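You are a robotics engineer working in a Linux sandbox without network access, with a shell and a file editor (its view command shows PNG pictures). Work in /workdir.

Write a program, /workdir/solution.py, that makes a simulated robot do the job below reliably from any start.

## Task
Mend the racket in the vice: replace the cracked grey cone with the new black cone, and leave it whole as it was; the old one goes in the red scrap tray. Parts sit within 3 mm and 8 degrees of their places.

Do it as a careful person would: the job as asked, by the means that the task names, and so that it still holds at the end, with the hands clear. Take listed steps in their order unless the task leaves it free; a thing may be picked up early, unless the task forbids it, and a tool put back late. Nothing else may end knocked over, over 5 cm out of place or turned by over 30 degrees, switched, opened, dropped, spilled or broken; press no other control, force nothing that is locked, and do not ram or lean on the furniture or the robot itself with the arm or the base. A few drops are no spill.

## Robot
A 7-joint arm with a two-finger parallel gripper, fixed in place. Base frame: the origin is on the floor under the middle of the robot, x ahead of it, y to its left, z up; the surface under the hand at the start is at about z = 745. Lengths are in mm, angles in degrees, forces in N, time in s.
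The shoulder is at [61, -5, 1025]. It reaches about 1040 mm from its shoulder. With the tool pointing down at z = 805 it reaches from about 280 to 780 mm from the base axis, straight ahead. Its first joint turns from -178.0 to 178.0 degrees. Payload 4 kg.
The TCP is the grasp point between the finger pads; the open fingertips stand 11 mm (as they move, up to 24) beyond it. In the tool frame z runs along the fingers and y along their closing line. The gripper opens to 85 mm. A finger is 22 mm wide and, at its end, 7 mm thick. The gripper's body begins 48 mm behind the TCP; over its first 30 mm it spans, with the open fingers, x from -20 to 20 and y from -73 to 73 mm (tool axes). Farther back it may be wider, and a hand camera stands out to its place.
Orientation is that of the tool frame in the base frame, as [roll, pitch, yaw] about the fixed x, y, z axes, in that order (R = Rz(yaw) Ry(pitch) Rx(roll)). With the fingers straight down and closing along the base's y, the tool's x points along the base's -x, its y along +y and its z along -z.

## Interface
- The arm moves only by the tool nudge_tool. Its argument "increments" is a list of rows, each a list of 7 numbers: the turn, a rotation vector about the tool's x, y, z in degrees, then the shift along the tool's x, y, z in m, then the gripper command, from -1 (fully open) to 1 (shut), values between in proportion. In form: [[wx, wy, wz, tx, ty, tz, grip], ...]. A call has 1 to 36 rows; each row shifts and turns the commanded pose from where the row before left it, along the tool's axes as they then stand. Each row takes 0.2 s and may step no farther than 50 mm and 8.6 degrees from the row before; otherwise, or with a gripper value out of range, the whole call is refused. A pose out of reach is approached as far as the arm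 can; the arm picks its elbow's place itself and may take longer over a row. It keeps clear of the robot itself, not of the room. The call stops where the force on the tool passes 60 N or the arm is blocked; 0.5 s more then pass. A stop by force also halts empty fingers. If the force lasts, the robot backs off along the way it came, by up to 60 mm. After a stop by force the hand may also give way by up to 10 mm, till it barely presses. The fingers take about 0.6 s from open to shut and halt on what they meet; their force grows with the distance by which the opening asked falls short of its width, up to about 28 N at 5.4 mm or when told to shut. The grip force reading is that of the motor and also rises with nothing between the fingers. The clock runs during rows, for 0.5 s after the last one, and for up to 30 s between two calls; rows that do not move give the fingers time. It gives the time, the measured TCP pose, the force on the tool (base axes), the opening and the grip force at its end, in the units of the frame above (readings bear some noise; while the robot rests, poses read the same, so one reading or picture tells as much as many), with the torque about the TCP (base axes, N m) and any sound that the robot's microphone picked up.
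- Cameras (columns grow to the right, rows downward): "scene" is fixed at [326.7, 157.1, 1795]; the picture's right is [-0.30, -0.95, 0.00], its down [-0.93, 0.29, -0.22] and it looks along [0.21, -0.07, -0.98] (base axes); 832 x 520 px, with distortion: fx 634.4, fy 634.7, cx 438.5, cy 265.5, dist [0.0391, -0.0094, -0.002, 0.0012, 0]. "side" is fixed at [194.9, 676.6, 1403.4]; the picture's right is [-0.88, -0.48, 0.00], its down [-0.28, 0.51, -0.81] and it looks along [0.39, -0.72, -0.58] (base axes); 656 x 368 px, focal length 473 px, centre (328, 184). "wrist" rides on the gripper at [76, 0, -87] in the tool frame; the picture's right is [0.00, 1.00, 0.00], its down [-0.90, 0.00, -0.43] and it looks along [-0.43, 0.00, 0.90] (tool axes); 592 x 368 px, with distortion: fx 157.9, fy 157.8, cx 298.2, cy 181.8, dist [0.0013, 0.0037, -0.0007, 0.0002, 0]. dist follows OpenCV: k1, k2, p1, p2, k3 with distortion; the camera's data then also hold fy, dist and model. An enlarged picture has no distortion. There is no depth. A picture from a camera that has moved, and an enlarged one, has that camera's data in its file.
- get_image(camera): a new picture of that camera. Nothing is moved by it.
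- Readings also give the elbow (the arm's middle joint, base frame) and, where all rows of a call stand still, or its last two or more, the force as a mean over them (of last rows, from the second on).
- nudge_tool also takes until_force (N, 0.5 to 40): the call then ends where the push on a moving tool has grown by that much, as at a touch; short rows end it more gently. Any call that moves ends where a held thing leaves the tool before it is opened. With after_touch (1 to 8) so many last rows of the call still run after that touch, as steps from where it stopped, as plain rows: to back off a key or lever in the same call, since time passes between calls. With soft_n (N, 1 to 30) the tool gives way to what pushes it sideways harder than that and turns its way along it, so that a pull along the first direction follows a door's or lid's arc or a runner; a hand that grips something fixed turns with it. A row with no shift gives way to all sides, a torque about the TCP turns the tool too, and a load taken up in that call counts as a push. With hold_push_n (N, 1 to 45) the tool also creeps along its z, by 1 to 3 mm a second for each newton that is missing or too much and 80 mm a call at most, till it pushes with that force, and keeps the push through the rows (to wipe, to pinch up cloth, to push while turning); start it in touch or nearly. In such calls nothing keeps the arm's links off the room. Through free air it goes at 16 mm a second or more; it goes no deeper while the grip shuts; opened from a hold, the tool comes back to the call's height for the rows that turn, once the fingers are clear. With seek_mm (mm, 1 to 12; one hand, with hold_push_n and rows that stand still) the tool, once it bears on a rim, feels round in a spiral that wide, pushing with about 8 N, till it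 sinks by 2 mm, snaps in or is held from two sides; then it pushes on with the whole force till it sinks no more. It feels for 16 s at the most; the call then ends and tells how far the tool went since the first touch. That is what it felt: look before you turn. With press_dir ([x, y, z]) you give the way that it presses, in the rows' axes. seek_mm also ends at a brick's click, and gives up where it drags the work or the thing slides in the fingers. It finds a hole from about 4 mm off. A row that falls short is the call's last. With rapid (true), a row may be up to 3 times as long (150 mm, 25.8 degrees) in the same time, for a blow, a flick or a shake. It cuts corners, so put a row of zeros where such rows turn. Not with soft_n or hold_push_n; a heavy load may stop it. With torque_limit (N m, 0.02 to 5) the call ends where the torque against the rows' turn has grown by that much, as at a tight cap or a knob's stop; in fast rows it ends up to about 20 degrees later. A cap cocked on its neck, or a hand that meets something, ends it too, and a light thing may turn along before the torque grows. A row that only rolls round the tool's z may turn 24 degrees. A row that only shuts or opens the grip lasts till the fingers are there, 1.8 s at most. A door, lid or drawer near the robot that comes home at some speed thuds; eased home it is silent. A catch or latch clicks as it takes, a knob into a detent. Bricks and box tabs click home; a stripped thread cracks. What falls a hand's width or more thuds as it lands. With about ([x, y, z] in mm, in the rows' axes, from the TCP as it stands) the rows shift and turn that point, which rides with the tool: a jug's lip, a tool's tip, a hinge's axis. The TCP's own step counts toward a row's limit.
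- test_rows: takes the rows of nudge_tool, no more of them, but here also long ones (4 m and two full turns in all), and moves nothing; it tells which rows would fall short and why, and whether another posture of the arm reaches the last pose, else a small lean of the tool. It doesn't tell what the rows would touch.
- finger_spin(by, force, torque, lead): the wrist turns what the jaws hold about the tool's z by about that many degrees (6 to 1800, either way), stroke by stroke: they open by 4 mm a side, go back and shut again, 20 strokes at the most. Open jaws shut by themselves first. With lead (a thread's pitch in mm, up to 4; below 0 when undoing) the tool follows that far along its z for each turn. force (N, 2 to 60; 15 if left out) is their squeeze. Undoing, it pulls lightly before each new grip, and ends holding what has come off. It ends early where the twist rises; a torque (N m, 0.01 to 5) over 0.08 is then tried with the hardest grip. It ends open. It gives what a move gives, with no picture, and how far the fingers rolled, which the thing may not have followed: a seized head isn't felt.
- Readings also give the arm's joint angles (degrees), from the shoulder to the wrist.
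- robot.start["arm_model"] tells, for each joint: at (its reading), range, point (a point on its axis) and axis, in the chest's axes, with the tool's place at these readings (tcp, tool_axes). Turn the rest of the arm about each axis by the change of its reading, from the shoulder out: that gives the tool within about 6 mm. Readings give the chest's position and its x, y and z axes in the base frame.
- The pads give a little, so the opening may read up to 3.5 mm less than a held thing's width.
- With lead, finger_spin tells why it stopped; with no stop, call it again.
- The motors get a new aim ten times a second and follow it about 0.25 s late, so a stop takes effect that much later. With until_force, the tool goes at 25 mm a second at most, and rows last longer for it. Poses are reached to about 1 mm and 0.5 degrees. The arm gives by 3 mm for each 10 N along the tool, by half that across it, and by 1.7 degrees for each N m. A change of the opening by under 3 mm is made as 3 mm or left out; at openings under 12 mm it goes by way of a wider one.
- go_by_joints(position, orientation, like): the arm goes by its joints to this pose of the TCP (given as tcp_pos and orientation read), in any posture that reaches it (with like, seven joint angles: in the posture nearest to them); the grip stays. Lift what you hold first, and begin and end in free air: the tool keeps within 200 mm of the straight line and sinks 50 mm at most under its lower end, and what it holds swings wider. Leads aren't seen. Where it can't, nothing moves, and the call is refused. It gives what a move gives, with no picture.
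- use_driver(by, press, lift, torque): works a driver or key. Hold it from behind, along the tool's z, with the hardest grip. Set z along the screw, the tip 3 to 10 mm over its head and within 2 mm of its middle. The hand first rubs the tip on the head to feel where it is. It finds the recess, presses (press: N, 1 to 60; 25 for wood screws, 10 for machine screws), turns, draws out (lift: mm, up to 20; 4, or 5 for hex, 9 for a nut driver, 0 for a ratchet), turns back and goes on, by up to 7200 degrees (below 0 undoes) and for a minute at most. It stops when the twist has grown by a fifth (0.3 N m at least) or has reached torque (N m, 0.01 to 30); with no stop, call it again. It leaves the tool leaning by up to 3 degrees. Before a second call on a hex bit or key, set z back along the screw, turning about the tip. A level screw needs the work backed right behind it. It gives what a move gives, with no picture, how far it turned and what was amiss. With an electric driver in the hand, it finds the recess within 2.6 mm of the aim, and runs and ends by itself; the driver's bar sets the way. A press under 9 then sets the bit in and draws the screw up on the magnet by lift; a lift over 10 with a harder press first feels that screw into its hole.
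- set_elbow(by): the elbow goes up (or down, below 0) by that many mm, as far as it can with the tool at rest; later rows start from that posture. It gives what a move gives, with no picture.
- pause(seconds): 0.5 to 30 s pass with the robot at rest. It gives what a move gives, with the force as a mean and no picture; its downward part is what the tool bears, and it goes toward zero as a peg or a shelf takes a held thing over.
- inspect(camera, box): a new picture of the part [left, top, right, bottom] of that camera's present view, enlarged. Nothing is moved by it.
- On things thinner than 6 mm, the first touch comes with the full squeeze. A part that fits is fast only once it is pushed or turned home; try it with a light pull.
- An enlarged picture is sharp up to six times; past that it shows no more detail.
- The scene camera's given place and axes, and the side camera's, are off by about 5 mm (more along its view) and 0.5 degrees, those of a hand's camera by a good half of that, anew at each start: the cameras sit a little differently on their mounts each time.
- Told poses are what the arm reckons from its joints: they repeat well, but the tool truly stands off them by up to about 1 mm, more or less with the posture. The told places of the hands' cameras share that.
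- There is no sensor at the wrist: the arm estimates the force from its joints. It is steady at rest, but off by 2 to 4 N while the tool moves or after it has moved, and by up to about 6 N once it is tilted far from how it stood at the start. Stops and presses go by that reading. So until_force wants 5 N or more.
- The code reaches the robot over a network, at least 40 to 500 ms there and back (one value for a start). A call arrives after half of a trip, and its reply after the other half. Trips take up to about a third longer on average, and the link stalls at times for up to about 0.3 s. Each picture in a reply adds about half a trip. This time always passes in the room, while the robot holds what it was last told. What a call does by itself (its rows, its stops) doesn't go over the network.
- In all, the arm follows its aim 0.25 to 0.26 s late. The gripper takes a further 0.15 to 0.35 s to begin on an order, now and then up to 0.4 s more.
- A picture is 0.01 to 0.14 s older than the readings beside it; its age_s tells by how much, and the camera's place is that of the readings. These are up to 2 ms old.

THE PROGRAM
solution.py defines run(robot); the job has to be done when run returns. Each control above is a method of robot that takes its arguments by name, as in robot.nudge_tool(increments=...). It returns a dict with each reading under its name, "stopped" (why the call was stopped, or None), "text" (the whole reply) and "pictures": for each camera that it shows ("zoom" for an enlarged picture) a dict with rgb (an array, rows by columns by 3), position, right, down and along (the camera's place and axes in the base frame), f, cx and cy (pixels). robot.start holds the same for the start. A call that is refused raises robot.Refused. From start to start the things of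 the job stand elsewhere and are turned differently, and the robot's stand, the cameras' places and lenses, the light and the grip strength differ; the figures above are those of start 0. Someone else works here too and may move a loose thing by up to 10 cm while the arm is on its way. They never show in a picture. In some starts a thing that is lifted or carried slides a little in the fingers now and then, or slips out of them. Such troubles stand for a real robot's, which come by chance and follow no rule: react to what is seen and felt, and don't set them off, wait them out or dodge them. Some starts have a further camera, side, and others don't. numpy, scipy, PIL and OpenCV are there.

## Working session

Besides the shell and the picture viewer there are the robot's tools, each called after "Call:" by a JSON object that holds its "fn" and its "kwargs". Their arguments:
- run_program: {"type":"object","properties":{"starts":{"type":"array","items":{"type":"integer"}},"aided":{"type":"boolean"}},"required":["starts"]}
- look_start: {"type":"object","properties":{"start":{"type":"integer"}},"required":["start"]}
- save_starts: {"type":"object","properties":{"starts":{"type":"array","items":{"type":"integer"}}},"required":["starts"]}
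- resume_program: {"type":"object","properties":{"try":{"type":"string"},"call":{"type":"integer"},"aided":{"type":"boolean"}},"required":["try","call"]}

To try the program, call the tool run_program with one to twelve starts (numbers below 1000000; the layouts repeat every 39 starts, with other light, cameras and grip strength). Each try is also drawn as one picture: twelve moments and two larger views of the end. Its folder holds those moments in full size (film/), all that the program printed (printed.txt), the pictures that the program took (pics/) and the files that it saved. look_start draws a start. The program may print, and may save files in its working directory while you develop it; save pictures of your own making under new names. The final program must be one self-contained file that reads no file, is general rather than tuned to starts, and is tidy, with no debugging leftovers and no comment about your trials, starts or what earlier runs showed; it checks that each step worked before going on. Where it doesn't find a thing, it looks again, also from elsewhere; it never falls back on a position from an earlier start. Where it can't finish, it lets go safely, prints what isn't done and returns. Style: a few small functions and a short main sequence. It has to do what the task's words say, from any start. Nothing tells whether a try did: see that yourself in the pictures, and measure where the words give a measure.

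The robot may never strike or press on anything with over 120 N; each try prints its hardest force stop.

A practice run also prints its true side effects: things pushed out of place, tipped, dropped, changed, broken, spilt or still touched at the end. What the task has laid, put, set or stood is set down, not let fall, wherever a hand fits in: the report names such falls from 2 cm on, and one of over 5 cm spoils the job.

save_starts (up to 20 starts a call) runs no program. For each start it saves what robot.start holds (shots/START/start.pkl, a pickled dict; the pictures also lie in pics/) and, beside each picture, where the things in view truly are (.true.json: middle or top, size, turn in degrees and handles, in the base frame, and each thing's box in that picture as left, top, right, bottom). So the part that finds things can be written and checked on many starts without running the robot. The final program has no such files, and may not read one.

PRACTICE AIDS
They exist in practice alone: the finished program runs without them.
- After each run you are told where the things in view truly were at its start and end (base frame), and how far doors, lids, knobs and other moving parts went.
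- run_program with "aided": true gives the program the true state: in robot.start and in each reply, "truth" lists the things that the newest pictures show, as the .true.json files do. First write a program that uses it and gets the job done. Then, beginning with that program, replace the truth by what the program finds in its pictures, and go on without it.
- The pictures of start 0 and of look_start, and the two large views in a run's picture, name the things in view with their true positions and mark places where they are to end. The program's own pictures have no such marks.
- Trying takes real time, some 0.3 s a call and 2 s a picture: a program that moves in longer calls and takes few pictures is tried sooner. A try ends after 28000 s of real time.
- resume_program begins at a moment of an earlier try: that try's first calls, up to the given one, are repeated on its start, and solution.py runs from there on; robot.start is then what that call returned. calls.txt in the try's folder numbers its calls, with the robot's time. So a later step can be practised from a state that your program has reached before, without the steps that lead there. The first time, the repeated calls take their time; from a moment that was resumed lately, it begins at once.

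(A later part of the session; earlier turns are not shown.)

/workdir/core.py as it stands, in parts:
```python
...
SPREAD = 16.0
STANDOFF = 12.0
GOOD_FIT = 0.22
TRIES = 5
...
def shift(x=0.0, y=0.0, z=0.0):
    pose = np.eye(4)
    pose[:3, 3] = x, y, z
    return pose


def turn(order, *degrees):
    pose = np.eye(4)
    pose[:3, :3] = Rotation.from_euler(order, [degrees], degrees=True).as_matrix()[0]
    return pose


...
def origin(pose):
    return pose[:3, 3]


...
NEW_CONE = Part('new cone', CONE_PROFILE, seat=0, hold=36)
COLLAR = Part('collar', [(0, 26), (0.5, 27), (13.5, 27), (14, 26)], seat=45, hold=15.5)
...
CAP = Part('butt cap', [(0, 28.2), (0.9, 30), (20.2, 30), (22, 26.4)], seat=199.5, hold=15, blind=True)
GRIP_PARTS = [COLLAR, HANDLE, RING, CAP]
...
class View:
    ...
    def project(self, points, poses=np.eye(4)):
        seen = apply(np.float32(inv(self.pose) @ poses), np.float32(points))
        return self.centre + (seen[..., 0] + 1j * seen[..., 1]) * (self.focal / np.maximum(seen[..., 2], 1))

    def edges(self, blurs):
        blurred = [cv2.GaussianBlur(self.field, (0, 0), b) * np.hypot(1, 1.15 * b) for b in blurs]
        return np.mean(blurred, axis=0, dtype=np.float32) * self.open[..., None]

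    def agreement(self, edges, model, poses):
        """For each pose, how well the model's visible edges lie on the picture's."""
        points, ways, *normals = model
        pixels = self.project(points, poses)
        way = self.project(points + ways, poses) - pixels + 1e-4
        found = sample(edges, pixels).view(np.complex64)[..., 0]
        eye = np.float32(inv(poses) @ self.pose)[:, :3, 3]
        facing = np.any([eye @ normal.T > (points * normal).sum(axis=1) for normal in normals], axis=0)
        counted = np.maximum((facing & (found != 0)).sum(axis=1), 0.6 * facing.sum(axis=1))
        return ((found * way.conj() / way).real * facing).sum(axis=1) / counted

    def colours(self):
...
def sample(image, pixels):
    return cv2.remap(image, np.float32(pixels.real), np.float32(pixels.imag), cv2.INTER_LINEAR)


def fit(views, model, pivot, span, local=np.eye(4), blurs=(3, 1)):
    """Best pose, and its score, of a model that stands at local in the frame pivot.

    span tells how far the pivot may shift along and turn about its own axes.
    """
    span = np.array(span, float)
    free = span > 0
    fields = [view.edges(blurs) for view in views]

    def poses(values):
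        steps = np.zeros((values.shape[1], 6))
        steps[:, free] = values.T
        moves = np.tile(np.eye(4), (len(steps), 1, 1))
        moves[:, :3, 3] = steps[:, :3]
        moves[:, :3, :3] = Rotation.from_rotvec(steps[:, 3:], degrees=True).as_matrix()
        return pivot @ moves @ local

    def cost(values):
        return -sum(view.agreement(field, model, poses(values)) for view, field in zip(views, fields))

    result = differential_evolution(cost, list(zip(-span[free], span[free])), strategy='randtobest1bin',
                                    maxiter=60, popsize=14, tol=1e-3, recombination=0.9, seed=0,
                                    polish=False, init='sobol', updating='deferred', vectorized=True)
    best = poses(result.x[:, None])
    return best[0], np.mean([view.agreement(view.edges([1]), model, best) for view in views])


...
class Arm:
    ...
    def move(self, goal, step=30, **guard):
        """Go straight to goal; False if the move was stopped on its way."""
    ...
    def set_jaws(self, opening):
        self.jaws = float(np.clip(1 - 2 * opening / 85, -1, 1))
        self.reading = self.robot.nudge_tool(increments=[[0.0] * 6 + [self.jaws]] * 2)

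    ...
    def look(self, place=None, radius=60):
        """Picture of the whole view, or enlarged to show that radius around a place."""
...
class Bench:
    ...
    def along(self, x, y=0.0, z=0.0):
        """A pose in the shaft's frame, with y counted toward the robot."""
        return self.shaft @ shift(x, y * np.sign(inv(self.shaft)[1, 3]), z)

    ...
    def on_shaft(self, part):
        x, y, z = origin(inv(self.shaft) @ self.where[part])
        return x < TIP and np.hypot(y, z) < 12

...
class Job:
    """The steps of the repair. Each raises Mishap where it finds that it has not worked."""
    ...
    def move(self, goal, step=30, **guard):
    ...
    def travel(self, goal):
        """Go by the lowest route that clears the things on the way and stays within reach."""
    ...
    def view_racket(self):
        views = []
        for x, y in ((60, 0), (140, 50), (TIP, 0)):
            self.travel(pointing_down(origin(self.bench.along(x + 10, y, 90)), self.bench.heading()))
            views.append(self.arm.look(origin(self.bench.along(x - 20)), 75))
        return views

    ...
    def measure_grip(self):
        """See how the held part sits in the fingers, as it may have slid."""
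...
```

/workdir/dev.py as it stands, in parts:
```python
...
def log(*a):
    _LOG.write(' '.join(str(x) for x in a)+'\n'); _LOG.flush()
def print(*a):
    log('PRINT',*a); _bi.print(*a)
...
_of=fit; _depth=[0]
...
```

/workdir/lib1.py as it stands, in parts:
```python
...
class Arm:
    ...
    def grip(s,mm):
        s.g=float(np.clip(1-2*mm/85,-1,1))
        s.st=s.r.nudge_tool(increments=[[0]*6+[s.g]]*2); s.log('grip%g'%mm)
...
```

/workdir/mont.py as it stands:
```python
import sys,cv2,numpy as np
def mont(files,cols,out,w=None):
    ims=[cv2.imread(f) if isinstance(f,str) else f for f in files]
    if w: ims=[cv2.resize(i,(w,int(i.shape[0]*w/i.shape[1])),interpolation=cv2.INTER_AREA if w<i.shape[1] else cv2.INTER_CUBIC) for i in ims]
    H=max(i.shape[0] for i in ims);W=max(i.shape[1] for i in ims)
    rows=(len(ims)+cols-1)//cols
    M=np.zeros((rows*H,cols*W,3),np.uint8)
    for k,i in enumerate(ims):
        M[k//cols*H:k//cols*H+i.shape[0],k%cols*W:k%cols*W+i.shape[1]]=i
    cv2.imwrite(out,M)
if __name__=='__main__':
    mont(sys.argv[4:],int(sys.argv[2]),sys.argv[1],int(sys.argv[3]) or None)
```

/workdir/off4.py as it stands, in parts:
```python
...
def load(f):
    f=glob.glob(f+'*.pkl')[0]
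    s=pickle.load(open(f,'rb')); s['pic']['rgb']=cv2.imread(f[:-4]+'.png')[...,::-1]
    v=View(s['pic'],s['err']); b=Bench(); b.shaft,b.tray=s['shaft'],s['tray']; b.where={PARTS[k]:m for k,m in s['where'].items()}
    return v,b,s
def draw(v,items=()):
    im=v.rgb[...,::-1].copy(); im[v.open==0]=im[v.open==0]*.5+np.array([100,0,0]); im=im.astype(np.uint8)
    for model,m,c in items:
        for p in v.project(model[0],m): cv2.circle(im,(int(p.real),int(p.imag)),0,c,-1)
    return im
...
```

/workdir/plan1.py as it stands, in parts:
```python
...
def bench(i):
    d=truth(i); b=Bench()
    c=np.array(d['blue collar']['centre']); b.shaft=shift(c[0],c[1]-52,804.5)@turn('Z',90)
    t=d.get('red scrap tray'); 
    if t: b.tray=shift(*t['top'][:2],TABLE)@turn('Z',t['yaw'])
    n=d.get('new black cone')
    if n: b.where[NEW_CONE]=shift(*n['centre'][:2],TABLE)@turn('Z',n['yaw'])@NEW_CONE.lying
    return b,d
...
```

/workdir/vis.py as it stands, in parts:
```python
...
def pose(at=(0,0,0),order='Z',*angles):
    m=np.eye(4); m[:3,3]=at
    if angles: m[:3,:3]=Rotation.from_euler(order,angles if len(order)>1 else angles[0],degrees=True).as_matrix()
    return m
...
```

```bash
cd /workdir; cat > t7.py <<'E'
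from off4 import *
ims=[]
for d in sorted(glob.glob('runs/01[01]_*')):
    fs=sorted(glob.glob(d+'/*measure_grip.png'))
    if len(fs)<10: continue
    v,b,s=load(fs[-1][:-4]); m=b.where[CAP]
    ring=np.array([(0,np.cos(a),np.sin(a)) for a in np.arange(12)*np.pi/6])
    g=v.rgb.sum(axis=2)
    a=np.median(sample(g,v.project(ring*2,m)[None])); c=np.median(sample(g,v.project(ring*10,m)[None]))
    print(d,round(a),round(c),round(a/c,2))
    ims.append(draw(v,[(np.array([np.r_[ring*2,ring*10]]),m,(0,255,0))])[40:330,150:440])
mont(ims[:12],6,'v/m.png',240)
E
python3 t7.py
```

```text
runs/010_start40 109 249 0.44
runs/010_start43 59 195 0.3
runs/010_start48 55 182 0.3
runs/010_start49 90 247 0.37
runs/010_start50 72 215 0.33
runs/010_start54 54 193 0.28
runs/010_start58 69 270 0.25
runs/010_start59 74 254 0.29
runs/010_start63 61 245 0.25
runs/010_start70 78 271 0.29
runs/010_start72 50 216 0.23
runs/011_start105 44 167 0.26
runs/011_start107 36 175 0.21
runs/011_start108 49 154 0.32
runs/011_start109 65 189 0.35
runs/011_start110 63 215 0.29
runs/011_start81 94 174 0.54
runs/011_start83 63 177 0.35
runs/011_start84 58 246 0.24
runs/011_start85 62 211 0.29
runs/011_start91 59 196 0.3
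runs/011_start95 79 192 0.41
```

View /workdir/v/m.png

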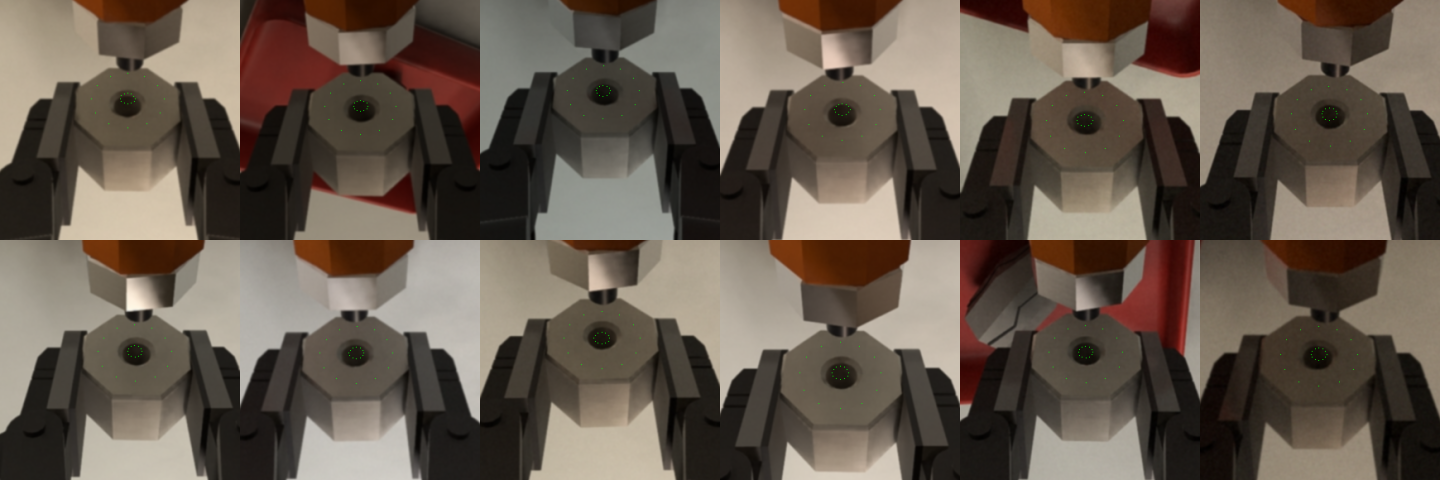

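```bash
cd /workdir; cat > t8.py <<'E'
from off4 import *
import sys
ims=[]
for d in sorted(sum((glob.glob('runs/'+a+'_*') for a in sys.argv[1:]),[])):
    fs=sorted(glob.glob(d+'/*view_racket.png'))
    if len(fs)<6: continue
    out=[]
    for tag,ff in (('start',fs[:3]),('end',fs[-3:])):
        L=[load(f[:-4]) for f in ff]; b=load(fs[-1][:-4])[1]; views=[l[0] for l in L]; o=[]
        for part in [NEW_CONE]+GRIP_PARTS:
            near = min(views, key=lambda view: norm(origin(view.pose - b.along(part.seat - 90))))
            m,sc=fit([near],part.outline,b.along(part.seat),[4,1.5,2,23,0,0],blurs=(2,1))
            r=inv(b.shaft)@m; o.append('%4.0f(%.2f)'%(np.degrees(np.arctan2(r[2,1],r[1,1])),sc))
        out.append(' '.join(o))
    print(d[5:].ljust(14),' | '.join(out))
    ims.append(views[2].rgb[40:330,200:400,::-1].astype(np.uint8))
mont(ims[:24],8,'v/m.png',200)
E
python3 t8.py 010 011
```

```text
010_start40       1(0.36)    0(0.41)   -3(0.44)   -2(0.35)   -0(0.36) |    1(0.33)   12(0.39)    2(0.43)    9(0.31)   -1(0.33)
010_start43       0(0.32)   -1(0.39)   -1(0.42)   -0(0.32)   -1(0.40) |   -1(0.38)    8(0.40)  -11(0.37)   -5(0.32)   -1(0.39)
010_start48       1(0.32)    0(0.37)   -4(0.42)   -2(0.31)    0(0.34) |    2(0.36)   13(0.35)    9(0.37)   10(0.32)   -1(0.34)
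010_start49       0(0.36)   -0(0.40)   -1(0.44)   -2(0.31)    0(0.34) |    1(0.37)   -7(0.46)   -8(0.46)   -8(0.33)   -0(0.35)
010_start50       1(0.28)    0(0.36)   -1(0.37)    1(0.34)   -0(0.27) |   -4(0.30)    5(0.40)    7(0.36)    1(0.32)   -1(0.27)
010_start54       1(0.28)    0(0.36)    6(0.36)   -2(0.29)    0(0.29) |    5(0.31)    7(0.39)   -4(0.39)   12(0.26)   -0(0.30)
010_start58       1(0.32)    0(0.36)   -3(0.44)   -2(0.33)    0(0.35) |    1(0.41)    6(0.42)   -4(0.43)   -9(0.30)   -0(0.33)
010_start59       2(0.28)    0(0.40)    2(0.49)    1(0.35)    0(0.35) |    0(0.36)  -12(0.39)   -6(0.47)   -2(0.34)   -1(0.37)
010_start63       1(0.35)    0(0.39)   -4(0.44)   -2(0.31)    1(0.31) |    1(0.34)   -3(0.43)    5(0.44)  -10(0.30)   -1(0.32)
010_start70       1(0.40)    1(0.35)   -3(0.38)   -1(0.35)   -0(0.38) |    5(0.36)   13(0.38)    6(0.41)   11(0.30)    0(0.32)
010_start72       0(0.30)   -0(0.39)    4(0.40)    1(0.31)   -0(0.37) |   -6(0.29)  -15(0.38)  -11(0.37)  -11(0.31)   -1(0.37)
011_start105      1(0.25)   -0(0.35)   -4(0.41)   -2(0.32)    0(0.29) |    4(0.31)    6(0.40)    8(0.38)   12(0.29)   -1(0.28)
011_start107      1(0.34)    0(0.38)    4(0.42)    3(0.31)    1(0.34) |   -7(0.29)  -10(0.40)   -8(0.45)  -13(0.29)   -1(0.33)
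011_start108      0(0.30)   -1(0.37)   -0(0.42)   -1(0.34)   -1(0.41) |    0(0.37)  -14(0.39)   -7(0.44)   10(0.29)   -1(0.36)
011_start109      1(0.34)    1(0.37)   -3(0.45)   -2(0.37)   -0(0.37) |   -0(0.30)   13(0.33)    8(0.41)    7(0.32)   -1(0.35)
011_start110      0(0.29)   -0(0.38)    5(0.37)   -1(0.32)    0(0.31) |   -0(0.28)   15(0.35)    8(0.38)    9(0.31)   -0(0.31)
011_start81       0(0.28)   -0(0.36)   -4(0.38)   -2(0.32)   -0(0.29) |    5(0.30)   13(0.32)   -4(0.41)   13(0.28)   -0(0.29)
011_start83       1(0.33)    0(0.37)   -2(0.42)   -3(0.34)   -0(0.43) |    5(0.38)    5(0.48)    5(0.47)    8(0.31)   -2(0.38)
011_start84       0(0.30)    0(0.39)    4(0.43)    1(0.33)    0(0.38) |    0(0.37)    0(0.46)    8(0.41)   -8(0.32)    0(0.36)
011_start85       1(0.32)   -0(0.38)   -1(0.40)   -1(0.33)   -0(0.32) |   -4(0.34)   -6(0.41)    5(0.43)   10(0.30)   -2(0.35)
011_start91       0(0.30)   -0(0.38)   -0(0.41)    1(0.33)    0(0.33) |    0(0.37)   12(0.36)    4(0.40)    8(0.30)    1(0.33)
011_start95       2(0.33)    0(0.37)   -3(0.43)   -3(0.35)    1(0.33) |    1(0.37)    0(0.45)   -4(0.39)  -12(0.33)   -0(0.33)
```

View /workdir/v/m.png

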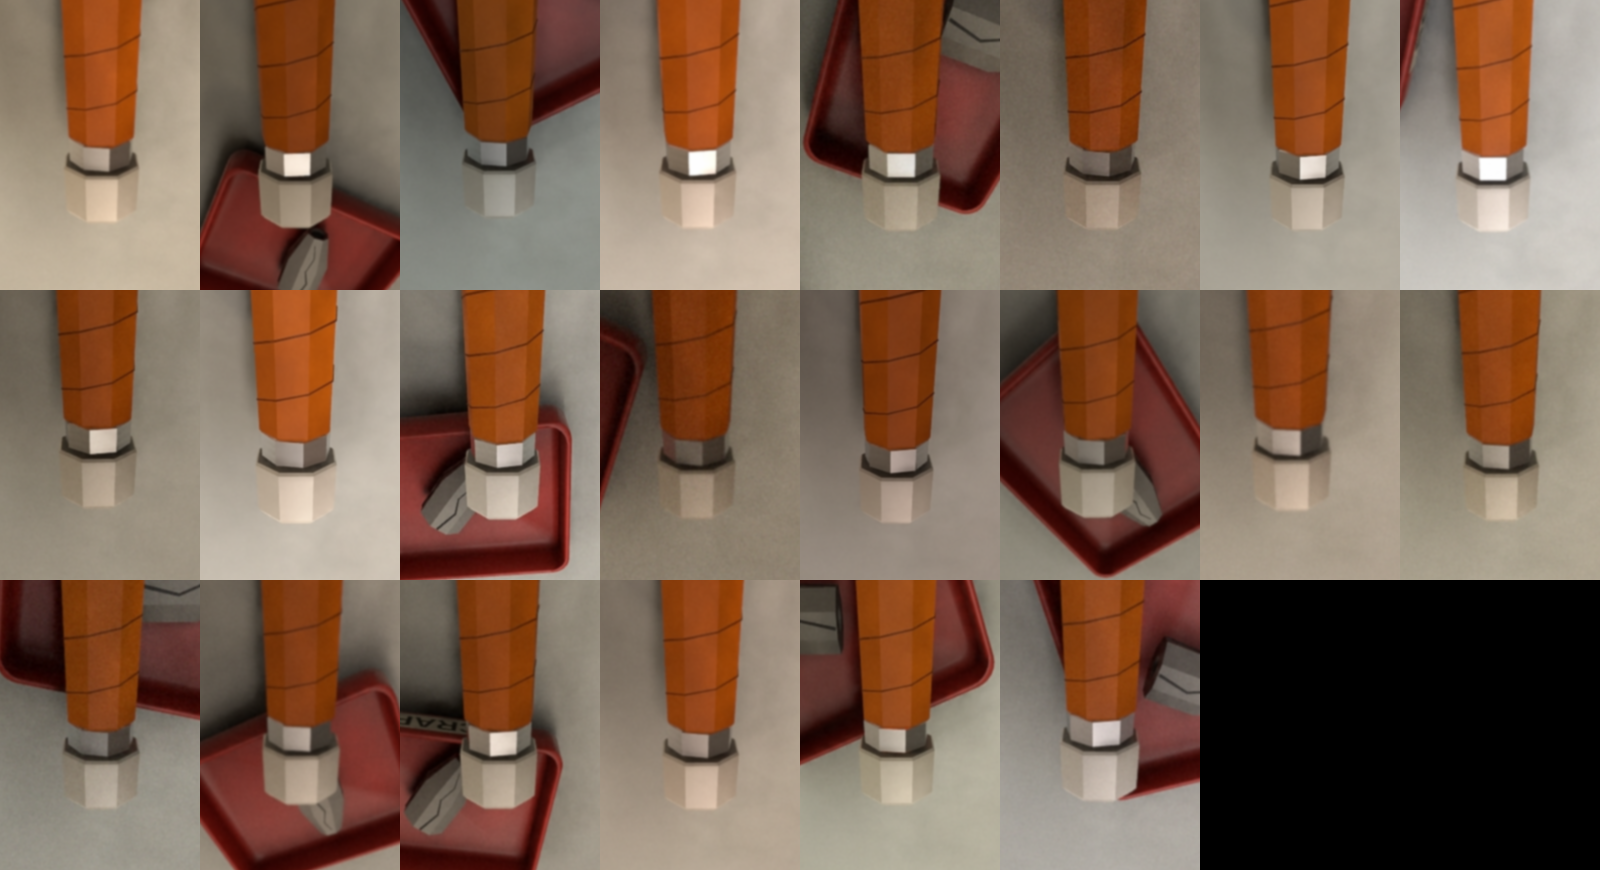

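```bash
cd /workdir; python3 - <<'E'
s=open('core.py').read()
def rep(a,b):
    global s
    assert s.count(a)==1,(s.count(a),a); s=s.replace(a,b)
rep('''    def agreement(self, edges, model, poses):
        """For each pose, how well the model's visible edges lie on the picture's."""
        points, ways, *normals = model
        pixels = self.project(points, poses)
        way = self.project(points + ways, poses) - pixels + 1e-4
        found = sample(edges, pixels).view(np.complex64)[..., 0]
        eye = np.float32(inv(poses) @ self.pose)[:, :3, 3]
        facing = np.any([eye @ normal.T > (points * normal).sum(axis=1) for normal in normals], axis=0)
        counted = np.maximum((facing & (found != 0)).sum(axis=1), 0.6 * facing.sum(axis=1))
        return ((found * way.conj() / way).real * facing).sum(axis=1) / counted
''','''    def matches(self, edges, model, poses):
        """For each pose and each point of the model: its match with an edge, its weight and its doubled angle."""
        points, ways, *normals = model
        pixels = self.project(points, poses)
        way = self.project(points + ways, poses) - pixels + 1e-4
        angle = way / way.conj()
        found = sample(edges, pixels).view(np.complex64)[..., 0]
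        eye = np.float32(inv(poses) @ self.pose)[:, :3, 3]
        facing = np.any([eye @ normal.T > (points * normal).sum(axis=1) for normal in normals], axis=0)
        weight = facing / facing.sum(axis=1, keepdims=True)
        shown = np.maximum((weight * (found != 0)).sum(axis=1, keepdims=True), 0.6)
        return (found * angle.conj()).real * weight / shown, weight, angle

    def agreement(self, edges, model, poses):
        """For each pose, how well the model's visible edges lie on the picture's."""
        return self.matches(edges, model, poses)[0].sum(axis=1)

    def score(self, model, pose):
        """The agreement of one pose, cut down where all edges that match run the same way."""
        match, weight, angle = self.matches(self.edges([1]), model, pose[None])
        crosswise = (match.sum() - abs((match * angle).sum())) / (1 - abs((weight * angle).sum()))
        return min(match.sum(), 1.5 * crosswise)
''')
rep('''    best = poses(result.x[:, None])
    return best[0], np.mean([view.agreement(view.edges([1]), model, best) for view in views])''','''    best = poses(result.x[:, None])[0]
    return best, np.mean([view.score(model, best) for view in views])''')
rep('GOOD_FIT = 0.22','GOOD_FIT = 0.2')
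open('core.py','w').write(s)
E
cat > devx.py <<'E'

def _roll(self,part,tag):
    b=self.bench; v=self.arm.look(origin(b.along(part.seat+min(part.length/2,40))),38)
    m,sc=_of([v],part.outline,b.along(part.seat),[3,2,2,23,0,0],np.eye(4),(2,1)); r=inv(b.shaft)@m
    log('  ROLL',part.name,tag,'%.1f'%np.degrees(np.arctan2(r[2,1],r[1,1])),origin(r)-(part.seat,0,0),'%.2f'%sc,'F',self.arm.reading['wrist_force'],'t',self.arm.reading['clock'])
_orel=Job.release
def release(self):
    part=self.held
    if not(part and part is not CAP and self.bench.on_shaft(part)): return _orel(self)
    _roll(self,part,'held')
    self.arm.set_jaws(self.arm.opening+SPREAD); self.held=None
    _roll(self,part,'open')
    self.arm.robot.pause(seconds=3); _roll(self,part,'3s')
    for k in range(2):
        self.move(self.bench.along(part.seat+.5)@part.grip.tool,3)
        self.arm.set_jaws(0); _roll(self,part,'again held')
        self.arm.set_jaws(self.arm.opening+(SPREAD if k else 4)); _roll(self,part,'again open %d'%k)
        self.arm.robot.pause(seconds=3); _roll(self,part,'3s')
    self.arm.robot.pause(seconds=15); _roll(self,part,'18s')
    self.move(shift(z=45) @ self.arm.aim, 15); _roll(self,part,'lifted')
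Job.release=release
_opk=Job.pick
def pick(self,part,pose,grip):
    if part in self.seated and part is not CAP:
        self.travel(shift(z=30)@pose@grip.tool); _roll(self,part,'before pick')
    _opk(self,part,pose,grip)
Job.pick=pick
E
cat core.py dev.py devx.py > solution.py
```

```text
(no output)
```

Call:
{"fn": "run_program", "kwargs": {"starts": [39,58], "aided": true}}

```text
start 39: the program ran to its end; ended at 435 s after 275 calls; force stops 0; side effects: none; picture: runs/012_start39/film.png
truly, at the start (base frame, mm): new black cone middle [478.0, 45.0, 758.0], turned 100.0 degrees; blue collar middle [646.0, 162.0, 804.0], turned -90.0 degrees; orange racket handle middle [646.0, 234.0, 804.0], turned 90.0 degrees; balance ring middle [646.0, 304.0, 804.0], turned -90.0 degrees; white butt cap middle [646.0, 321.0, 805.0], turned -90.0 degrees; cracked grey cone middle [646.0, 133.0, 804.0], turned -90.0 degrees; red scrap tray top [499.0, 171.0, 749.0], turned 34.0 degrees; red scrap tray middle [499.0, 171.0, 759.0], turned 34.0 degrees
truly, at the end (base frame, mm): new black cone middle [646.0, 133.0, 804.0], turned -180.0 degrees; blue collar middle [646.0, 162.0, 804.0], turned -180.0 degrees; orange racket handle middle [646.0, 234.0, 804.0], turned -180.0 degrees; balance ring middle [646.0, 304.0, 804.0], turned -180.0 degrees; white butt cap middle [646.0, 321.0, 805.0], turned -179.0 degrees; cracked grey cone middle [500.0, 170.0, 761.0], turned 126.0 degrees; red scrap tray top [499.0, 171.0, 749.0], turned 34.0 degrees; red scrap tray middle [499.0, 171.0, 759.0], turned 34.0 degrees; handle leaflet middle [870.0, 118.0, 878.0], turned -87.0 degrees
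The racket is mended and the cracked cone is in the tray.

start 58: the program ran to its end; ended at 442 s after 284 calls; force stops 0; side effects: none; picture: runs/012_start58/film.png
truly, at the start (base frame, mm): new black cone middle [444.0, 46.0, 758.0], turned 60.0 degrees; blue collar middle [696.0, 162.0, 804.0], turned -90.0 degrees; orange racket handle middle [696.0, 235.0, 804.0], turned 90.0 degrees; balance ring middle [696.0, 305.0, 804.0], turned -90.0 degrees; white butt cap middle [696.0, 321.0, 805.0], turned -90.0 degrees; cracked grey cone middle [696.0, 133.0, 804.0], turned -90.0 degrees; red scrap tray top [583.0, 165.0, 749.0], turned -176.0 degrees; red scrap tray middle [583.0, 165.0, 759.0], turned -176.0 degrees
truly, at the end (base frame, mm): new black cone middle [696.0, 133.0, 804.0], turned -180.0 degrees; blue collar middle [696.0, 162.0, 804.0], turned -180.0 degrees; orange racket handle middle [696.0, 234.0, 804.0], turned -180.0 degrees; balance ring middle [696.0, 304.0, 804.0], turned 0.0 degrees; white butt cap middle [696.0, 321.0, 805.0], turned -4.0 degrees; cracked grey cone middle [584.0, 166.0, 761.0], turned 90.0 degrees; red scrap tray top [583.0, 165.0, 749.0], turned -176.0 degrees; red scrap tray middle [583.0, 165.0, 759.0], turned -176.0 degrees; handle leaflet middle [915.0, 145.0, 878.0], turned -97.0 degrees
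The racket is mended and the cracked cone is in the tray.
```

```bash
cd /workdir; grep -h "ROLL" runs/012_*/log.txt
```

```text
  ROLL balance ring before pick 0.2 [-0.6 -0.3  1.2] 0.25 F [0.4, 0.2, -0.3] t 51.6
  ROLL handle before pick 0.1 [-0.2 -0.1  0.3] 0.23 F [1.0, -0.4, 1.4] t 72.4
  ROLL collar before pick 0.1 [-0.4  0.3  0.8] 0.29 F [-0.1, -0.2, 3.0] t 97.2
  ROLL cracked cone before pick 0.6 [0.  0.2 0.3] 0.29 F [-2.1, -2.9, 1.1] t 123.1
  ROLL new cone held 1.2 [-0.2  0.2  1.3] 0.33 F [1.6, 0.3, -0.8] t 181.4
  ROLL new cone open -1.0 [0.5 0.1 0.2] 0.27 F [0.0, -0.7, -1.1] t 182.9
  ROLL new cone 3s -1.1 [0.5 0.1 0.1] 0.28 F [0.0, -0.7, -1.1] t 182.9
  ROLL new cone again held -0.9 [ 0.3 -0.2  0.7] 0.25 F [1.2, -1.1, -0.1] t 189.0
  ROLL new cone again open 0 2.0 [0.2 0.  0.5] 0.22 F [1.2, -1.1, -0.2] t 190.5
  ROLL new cone 3s 2.0 [0.3 0.  0.5] 0.22 F [1.2, -1.1, -0.2] t 190.5
  ROLL new cone again held 1.8 [ 0.6 -0.1  0.3] 0.19 F [1.2, -1.3, 0.8] t 196.5
  ROLL new cone again open 1 4.6 [0.5 0.  0.4] 0.23 F [1.3, -1.4, 0.7] t 198.1
  ROLL new cone 3s 4.6 [0.3 0.  0.5] 0.23 F [1.3, -1.4, 0.7] t 198.1
  ROLL new cone 18s 4.6 [ 0.4 -0.   0.5] 0.23 F [1.3, -1.4, 0.7] t 198.1
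  ROLL new cone lifted 5.8 [ 0.6 -0.   0. ] 0.19 F [0.0, -2.2, -0.7] t 219.1
  ROLL collar held -0.2 [-0.2 -0.2  1.3] 0.28 F [0.7, 1.3, -0.5] t 246.5
  ROLL collar open 0.9 [-0.2 -0.3  0.7] 0.32 F [-0.4, 0.9, 1.4] t 247.8
  ROLL collar 3s 0.8 [-0.2 -0.3  0.6] 0.32 F [-0.4, 0.9, 1.4] t 247.8
  ROLL collar again held 0.2 [ 0.5 -0.6  0. ] 0.28 F [-2.0, -0.6, 1.6] t 254.3
  ROLL collar again open 0 10.6 [0.5 0.  0.1] 0.27 F [0.2, -1.2, 0.8] t 255.8
  ROLL collar 3s 5.5 [-0.4 -0.3  0.5] 0.28 F [0.2, -1.2, 0.8] t 255.8
  ROLL collar again held -0.8 [ 1.7 -0.7  0. ] 0.23 F [0.1, -1.1, 0.8] t 261.9
  ROLL collar again open 1 12.9 [ 0.5 -0.1 -0. ] 0.31 F [0.1, -1.1, 0.8] t 263.4
  ROLL collar 3s 12.9 [ 0.5 -0.2 -0. ] 0.31 F [0.1, -1.1, 0.8] t 263.4
  ROLL collar 18s 12.9 [ 0.5 -0.2  0. ] 0.31 F [0.1, -1.1, 0.8] t 263.4
  ROLL collar lifted 13.1 [0.3 0.1 0.2] 0.35 F [0.2, -0.1, 0.5] t 284.4
  ROLL handle held 1.3 [0.7 0.  1. ] 0.22 F [1.6, -0.5, -1.0] t 311.5
  ROLL handle open -1.4 [ 2.  -0.3  0.5] 0.17 F [0.9, -2.2, 0.6] t 313.1
  ROLL handle 3s -2.4 [ 2.1 -0.3  0.4] 0.17 F [0.9, -2.2, 0.6] t 313.1
  ROLL handle again held -6.1 [ 2.2 -0.2  0.3] 0.15 F [1.7, -1.2, 2.5] t 319.1
  ROLL handle again open 0 1.8 [ 1.5 -0.   0.5] 0.27 F [-0.7, -0.7, 1.3] t 320.5
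  ROLL handle 3s -5.0 [ 1.8 -0.5  0.2] 0.26 F [-0.7, -0.7, 1.3] t 320.5
  ROLL handle again held 0.0 [ 1.8 -0.6  0.3] 0.30 F [-0.4, -0.6, 1.3] t 326.6
  ROLL handle again open 1 2.5 [ 1.7 -0.3  0.5] 0.34 F [-0.7, -0.6, 1.3] t 328.2
  ROLL handle 3s 1.3 [ 1.7 -0.4  0.3] 0.35 F [-0.7, -0.6, 1.3] t 328.2
  ROLL handle 18s 2.5 [ 1.7 -0.4  0.5] 0.33 F [-0.7, -0.6, 1.3] t 328.2
  ROLL handle lifted 1.6 [ 1.4 -0.3  0.1] 0.44 F [0.7, -3.1, -0.2] t 349.2
  ROLL balance ring held 0.8 [-0.  -0.2  1.1] 0.22 F [0.2, 1.7, 1.2] t 368.9
  ROLL balance ring open -0.2 [ 0.  -0.2  0.4] 0.22 F [-0.5, 0.9, 0.5] t 370.4
  ROLL balance ring 3s -1.8 [ 0.1 -0.3  0.3] 0.23 F [-0.5, 0.9, 0.5] t 370.4
  ROLL balance ring again held 2.4 [ 0.4 -0.7  0.1] 0.20 F [0.7, -1.5, 1.5] t 376.4
  ROLL balance ring again open 0 6.7 [-0.  -0.4  0.3] 0.21 F [0.6, -1.4, 1.0] t 377.9
  ROLL balance ring 3s 5.4 [ 0.3 -0.5  0.2] 0.20 F [0.6, -1.4, 1.0] t 377.9
  ROLL balance ring again held 0.1 [ 0.4 -0.6  0.5] 0.21 F [-0.6, -3.0, -0.1] t 384.0
  ROLL balance ring again open 1 0.3 [-0.  -0.7  0.4] 0.23 F [-0.7, -3.3, 0.0] t 385.5
  ROLL balance ring 3s 3.1 [ 0.7 -0.5 -0.2] 0.21 F [-0.7, -3.3, 0.0] t 385.5
  ROLL balance ring 18s 0.1 [-0.5 -0.7  0.5] 0.23 F [-0.7, -3.3, 0.0] t 385.5
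  ROLL balance ring lifted 0.9 [ 0.1 -0.2  0.2] 0.30 F [1.4, -3.0, -0.7] t 406.5
  ROLL balance ring before pick 0.6 [-0.2  0.3 -0. ] 0.29 F [-0.2, 1.0, 0.8] t 54.5
  ROLL handle before pick -0.3 [1.2 0.3 0.1] 0.24 F [1.4, 0.5, 0.3] t 75.1
  ROLL collar before pick -0.4 [-0.7  0.4  0.4] 0.33 F [-0.3, 1.5, 0.7] t 101.2
  ROLL cracked cone before pick -0.0 [-0.2  0.4  0.3] 0.24 F [0.0, 2.1, 1.1] t 125.8
  ROLL new cone held 0.2 [0.  0.2 0.7] 0.26 F [0.8, 3.0, -0.8] t 180.7
  ROLL new cone open 6.6 [ 0.1  0.7 -0.1] 0.24 F [0.7, 1.8, 0.6] t 182.3
  ROLL new cone 3s 6.6 [ 0.1  0.7 -0.1] 0.24 F [0.7, 1.8, 0.6] t 182.3
  ROLL new cone again held 4.0 [ 0.3 -0.   0.2] 0.29 F [-1.3, 1.1, 1.3] t 188.4
  ROLL new cone again open 0 8.2 [ 0.3  0.5 -0.1] 0.26 F [-0.4, 1.2, 1.3] t 189.9
  ROLL new cone 3s 8.2 [ 0.3  0.5 -0.1] 0.26 F [-0.4, 1.2, 1.3] t 189.9
  ROLL new cone again held 7.1 [ 0.4  0.1 -0. ] 0.28 F [-0.7, 1.2, 1.4] t 196.0
  ROLL new cone again open 1 12.1 [ 0.4  0.5 -0.2] 0.24 F [-0.4, 1.2, 1.4] t 197.6
  ROLL new cone 3s 12.2 [ 0.3  0.5 -0.2] 0.24 F [-0.4, 1.2, 1.4] t 197.6
  ROLL new cone 18s 12.1 [ 0.4  0.5 -0.2] 0.23 F [-0.4, 1.2, 1.4] t 197.6
  ROLL new cone lifted 11.9 [ 0.1  0.6 -0. ] 0.18 F [2.1, 1.3, 0.5] t 218.7
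  ROLL collar held -0.6 [-1.5  0.3  1.1] 0.22 F [0.3, 9.9, 0.8] t 245.2
  ROLL collar open -0.5 [-0.4  0.5  0. ] 0.33 F [0.2, 1.7, -0.3] t 247.2
  ROLL collar 3s -0.4 [-0.4  0.5  0. ] 0.32 F [0.2, 1.7, -0.3] t 247.2
  ROLL collar again held -1.1 [ 0.4 -0.2 -0.3] 0.26 F [-0.9, 0.6, 0.4] t 253.9
  ROLL collar again open 0 12.8 [-0.3  0.4  0.1] 0.25 F [-0.5, 0.2, 0.2] t 255.4
  ROLL collar 3s 12.9 [-0.4  0.4  0.1] 0.25 F [-0.5, 0.2, 0.2] t 255.4
  ROLL collar again held 9.3 [-0.3 -0.3  0.3] 0.27 F [-0.6, 0.4, 0.2] t 261.6
  ROLL collar again open 1 12.8 [-0.2  0.4 -0. ] 0.31 F [-0.7, 0.4, 0.2] t 263.1
  ROLL collar 3s 12.8 [-0.2  0.4 -0. ] 0.31 F [-0.7, 0.4, 0.2] t 263.1
  ROLL collar 18s 12.9 [-0.2  0.4 -0. ] 0.31 F [-0.7, 0.4, 0.2] t 263.1
  ROLL collar lifted 11.8 [-0.1  0.4 -0.1] 0.35 F [-0.4, 0.8, -0.4] t 284.2
  ROLL handle held -1.5 [-0.3  0.7  0.2] 0.11 F [0.9, 3.6, 0.1] t 311.9
  ROLL handle open -1.9 [-0.   0.5  0.1] 0.15 F [0.8, 2.7, 0.4] t 313.5
  ROLL handle 3s -1.9 [-0.   0.6  0.1] 0.16 F [0.8, 2.7, 0.4] t 313.5
  ROLL handle again held -3.1 [0.3 0.1 0.2] 0.16 F [-0.7, 1.4, 0.1] t 319.8
  ROLL handle again open 0 0.2 [0.8 0.4 0.2] 0.13 F [-0.5, 1.3, 0.2] t 321.4
  ROLL handle 3s 4.2 [1.  0.7 0. ] 0.17 F [-0.5, 1.3, 0.2] t 321.4
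  ROLL handle again held 2.9 [1.8 0.1 0.2] 0.20 F [-0.8, 1.2, 0.0] t 327.4
  ROLL handle again open 1 11.9 [0.5 0.8 0.9] 0.26 F [-0.4, 1.1, 0.0] t 329.0
  ROLL handle 3s 11.9 [0.6 0.8 0.8] 0.26 F [-0.4, 1.1, 0.0] t 329.0
  ROLL handle 18s 11.9 [-0.9  0.7  0.9] 0.22 F [-0.4, 1.1, 0.0] t 329.0
  ROLL handle lifted 10.6 [-1.5  0.4  1.8] 0.20 F [0.6, -0.1, -0.5] t 350.2
  ROLL balance ring held -1.0 [-1.3  0.8  1.1] 0.19 F [1.6, 3.1, 0.2] t 376.5
  ROLL balance ring open -12.1 [-0.4  0.3  0.1] 0.21 F [1.1, 1.7, 0.4] t 378.1
  ROLL balance ring 3s -12.3 [-0.5  0.3  0.1] 0.21 F [1.1, 1.7, 0.4] t 378.1
  ROLL balance ring again held -13.7 [-2.2 -0.4  1.4] 0.20 F [0.9, 2.0, 0.2] t 384.2
  ROLL balance ring again open 0 -10.1 [-0.4  0.   0.2] 0.23 F [0.9, 1.9, 0.2] t 385.7
  ROLL balance ring 3s -10.1 [-0.4  0.   0.1] 0.23 F [0.9, 1.9, 0.2] t 385.7
  ROLL balance ring again held -11.0 [ 0.6 -0.2 -0.6] 0.19 F [0.9, 1.9, 0.2] t 391.8
  ROLL balance ring again open 1 -8.5 [-0.1  0.1 -0.1] 0.23 F [1.0, 2.0, 0.3] t 393.4
  ROLL balance ring 3s -7.5 [-0.   0.2 -0.2] 0.24 F [1.0, 2.0, 0.3] t 393.4
  ROLL balance ring 18s -8.7 [-0.   0.2 -0.1] 0.23 F [1.0, 2.0, 0.3] t 393.4
  ROLL balance ring lifted -9.2 [ 0.2  0.1 -0.1] 0.32 F [0.9, 1.2, -0.7] t 414.4
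```

```bash
cd /workdir; cat > devx.py <<'E'

def _roll(self,part):
    b=self.bench; v=self.arm.look(origin(b.along(part.seat+min(part.length/2,40))),38)
    m,sc=_of([v],part.outline,b.along(part.seat),[3,2,2,23,0,0],np.eye(4),(2,1)); r=inv(b.shaft)@m
    return np.degrees(np.arctan2(r[2,1],r[1,1])),origin(r)-(part.seat,0,0)
_oph=Job.push_home
def push_home(self,line):
    _oph(self,line); part=self.held
    if part is not COLLAR: return
    self.held=None; tool=self.grip.tool; seat=line@shift(part.seat+1)
    for a in (10,20,30,0,-15,-30,0):
        self.move(seat@turn('X',a)@tool,3); log('  ROLL turn',a,self.arm.reading['ft_torque'],self.arm.reading['wrist_force'],'%.1f'%_roll(self,part)[0])
    for rep in range(2):
      for z in (0,-2.5,2.5):
        for y in (0,-1.2,1.2):
          for slow in (0,1):
            self.move(seat@shift(0,y,z)@tool,3); F=self.arm.reading['wrist_force']; r0,p0=_roll(self,part)
            if slow:
                for o in (20,23.5,27,30.5): self.arm.set_jaws(o)
            self.arm.set_jaws(part.width+12); r,p=_roll(self,part)
            log('  ROLL y',y,'z',z,'slow',slow,'F',F,'held %.1f'%r0,p0,'free %.1f'%r,p)
            self.move(seat@turn('X',r)@tool,3); self.arm.set_jaws(0)
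    self.arm.set_jaws(50); raise self.arm.robot.Refused('end')
Job.push_home=push_home
E
cat core.py dev.py devx.py > solution.py
```

```text
(no output)
```

Call:
{"fn": "run_program", "kwargs": {"starts": [39,58], "aided": true}}

```text
start 39: the program ran to its end; ended at 495 s after 428 calls; force stops 0; side effects: none; picture: runs/013_start39/film.png
truly, at the start (base frame, mm): new black cone middle [478.0, 45.0, 758.0], turned 100.0 degrees; blue collar middle [646.0, 162.0, 804.0], turned -90.0 degrees; orange racket handle middle [646.0, 234.0, 804.0], turned 90.0 degrees; balance ring middle [646.0, 304.0, 804.0], turned -90.0 degrees; white butt cap middle [646.0, 321.0, 805.0], turned -90.0 degrees; cracked grey cone middle [646.0, 133.0, 804.0], turned -90.0 degrees; red scrap tray top [499.0, 171.0, 749.0], turned 34.0 degrees; red scrap tray middle [499.0, 171.0, 759.0], turned 34.0 degrees
truly, at the end (base frame, mm): new black cone middle [646.0, 133.0, 804.0], turned 0.0 degrees; blue collar middle [646.0, 163.0, 804.0], turned 0.0 degrees; orange racket handle middle [441.0, 304.0, 757.0], turned -5.0 degrees; balance ring middle [511.0, 339.0, 757.0], turned -1.0 degrees; white butt cap middle [546.0, 409.0, 760.0], turned -90.0 degrees; cracked grey cone middle [500.0, 169.0, 761.0], turned 126.0 degrees; red scrap tray top [499.0, 171.0, 749.0], turned 34.0 degrees; red scrap tray middle [499.0, 171.0, 759.0], turned 34.0 degrees; handle leaflet middle [870.0, 118.0, 878.0], turned -87.0 degrees
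Stopped: end. Not done: mount collar, mount handle, mount balance ring, mount butt cap, inspect

start 58: the program ran to its end; ended at 515 s after 429 calls; force stops 0; side effects: none; picture: runs/013_start58/film.png
truly, at the start (base frame, mm): new black cone middle [444.0, 46.0, 758.0], turned 60.0 degrees; blue collar middle [696.0, 162.0, 804.0], turned -90.0 degrees; orange racket handle middle [696.0, 235.0, 804.0], turned 90.0 degrees; balance ring middle [696.0, 305.0, 804.0], turned -90.0 degrees; white butt cap middle [696.0, 321.0, 805.0], turned -90.0 degrees; cracked grey cone middle [696.0, 133.0, 804.0], turned -90.0 degrees; red scrap tray top [583.0, 165.0, 749.0], turned -176.0 degrees; red scrap tray middle [583.0, 165.0, 759.0], turned -176.0 degrees
truly, at the end (base frame, mm): new black cone middle [696.0, 133.0, 804.0], turned -180.0 degrees; blue collar middle [696.0, 168.0, 804.0], turned 0.0 degrees; orange racket handle middle [492.0, 303.0, 757.0], turned -180.0 degrees; balance ring middle [561.0, 338.0, 757.0], turned -94.0 degrees; white butt cap middle [597.0, 409.0, 760.0], turned -91.0 degrees; cracked grey cone middle [584.0, 165.0, 761.0], turned 90.0 degrees; red scrap tray top [583.0, 165.0, 749.0], turned -176.0 degrees; red scrap tray middle [583.0, 165.0, 759.0], turned -176.0 degrees; handle leaflet middle [915.0, 145.0, 878.0], turned -97.0 degrees
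Stopped: end. Not done: mount collar, mount handle, mount balance ring, mount butt cap, inspect
```

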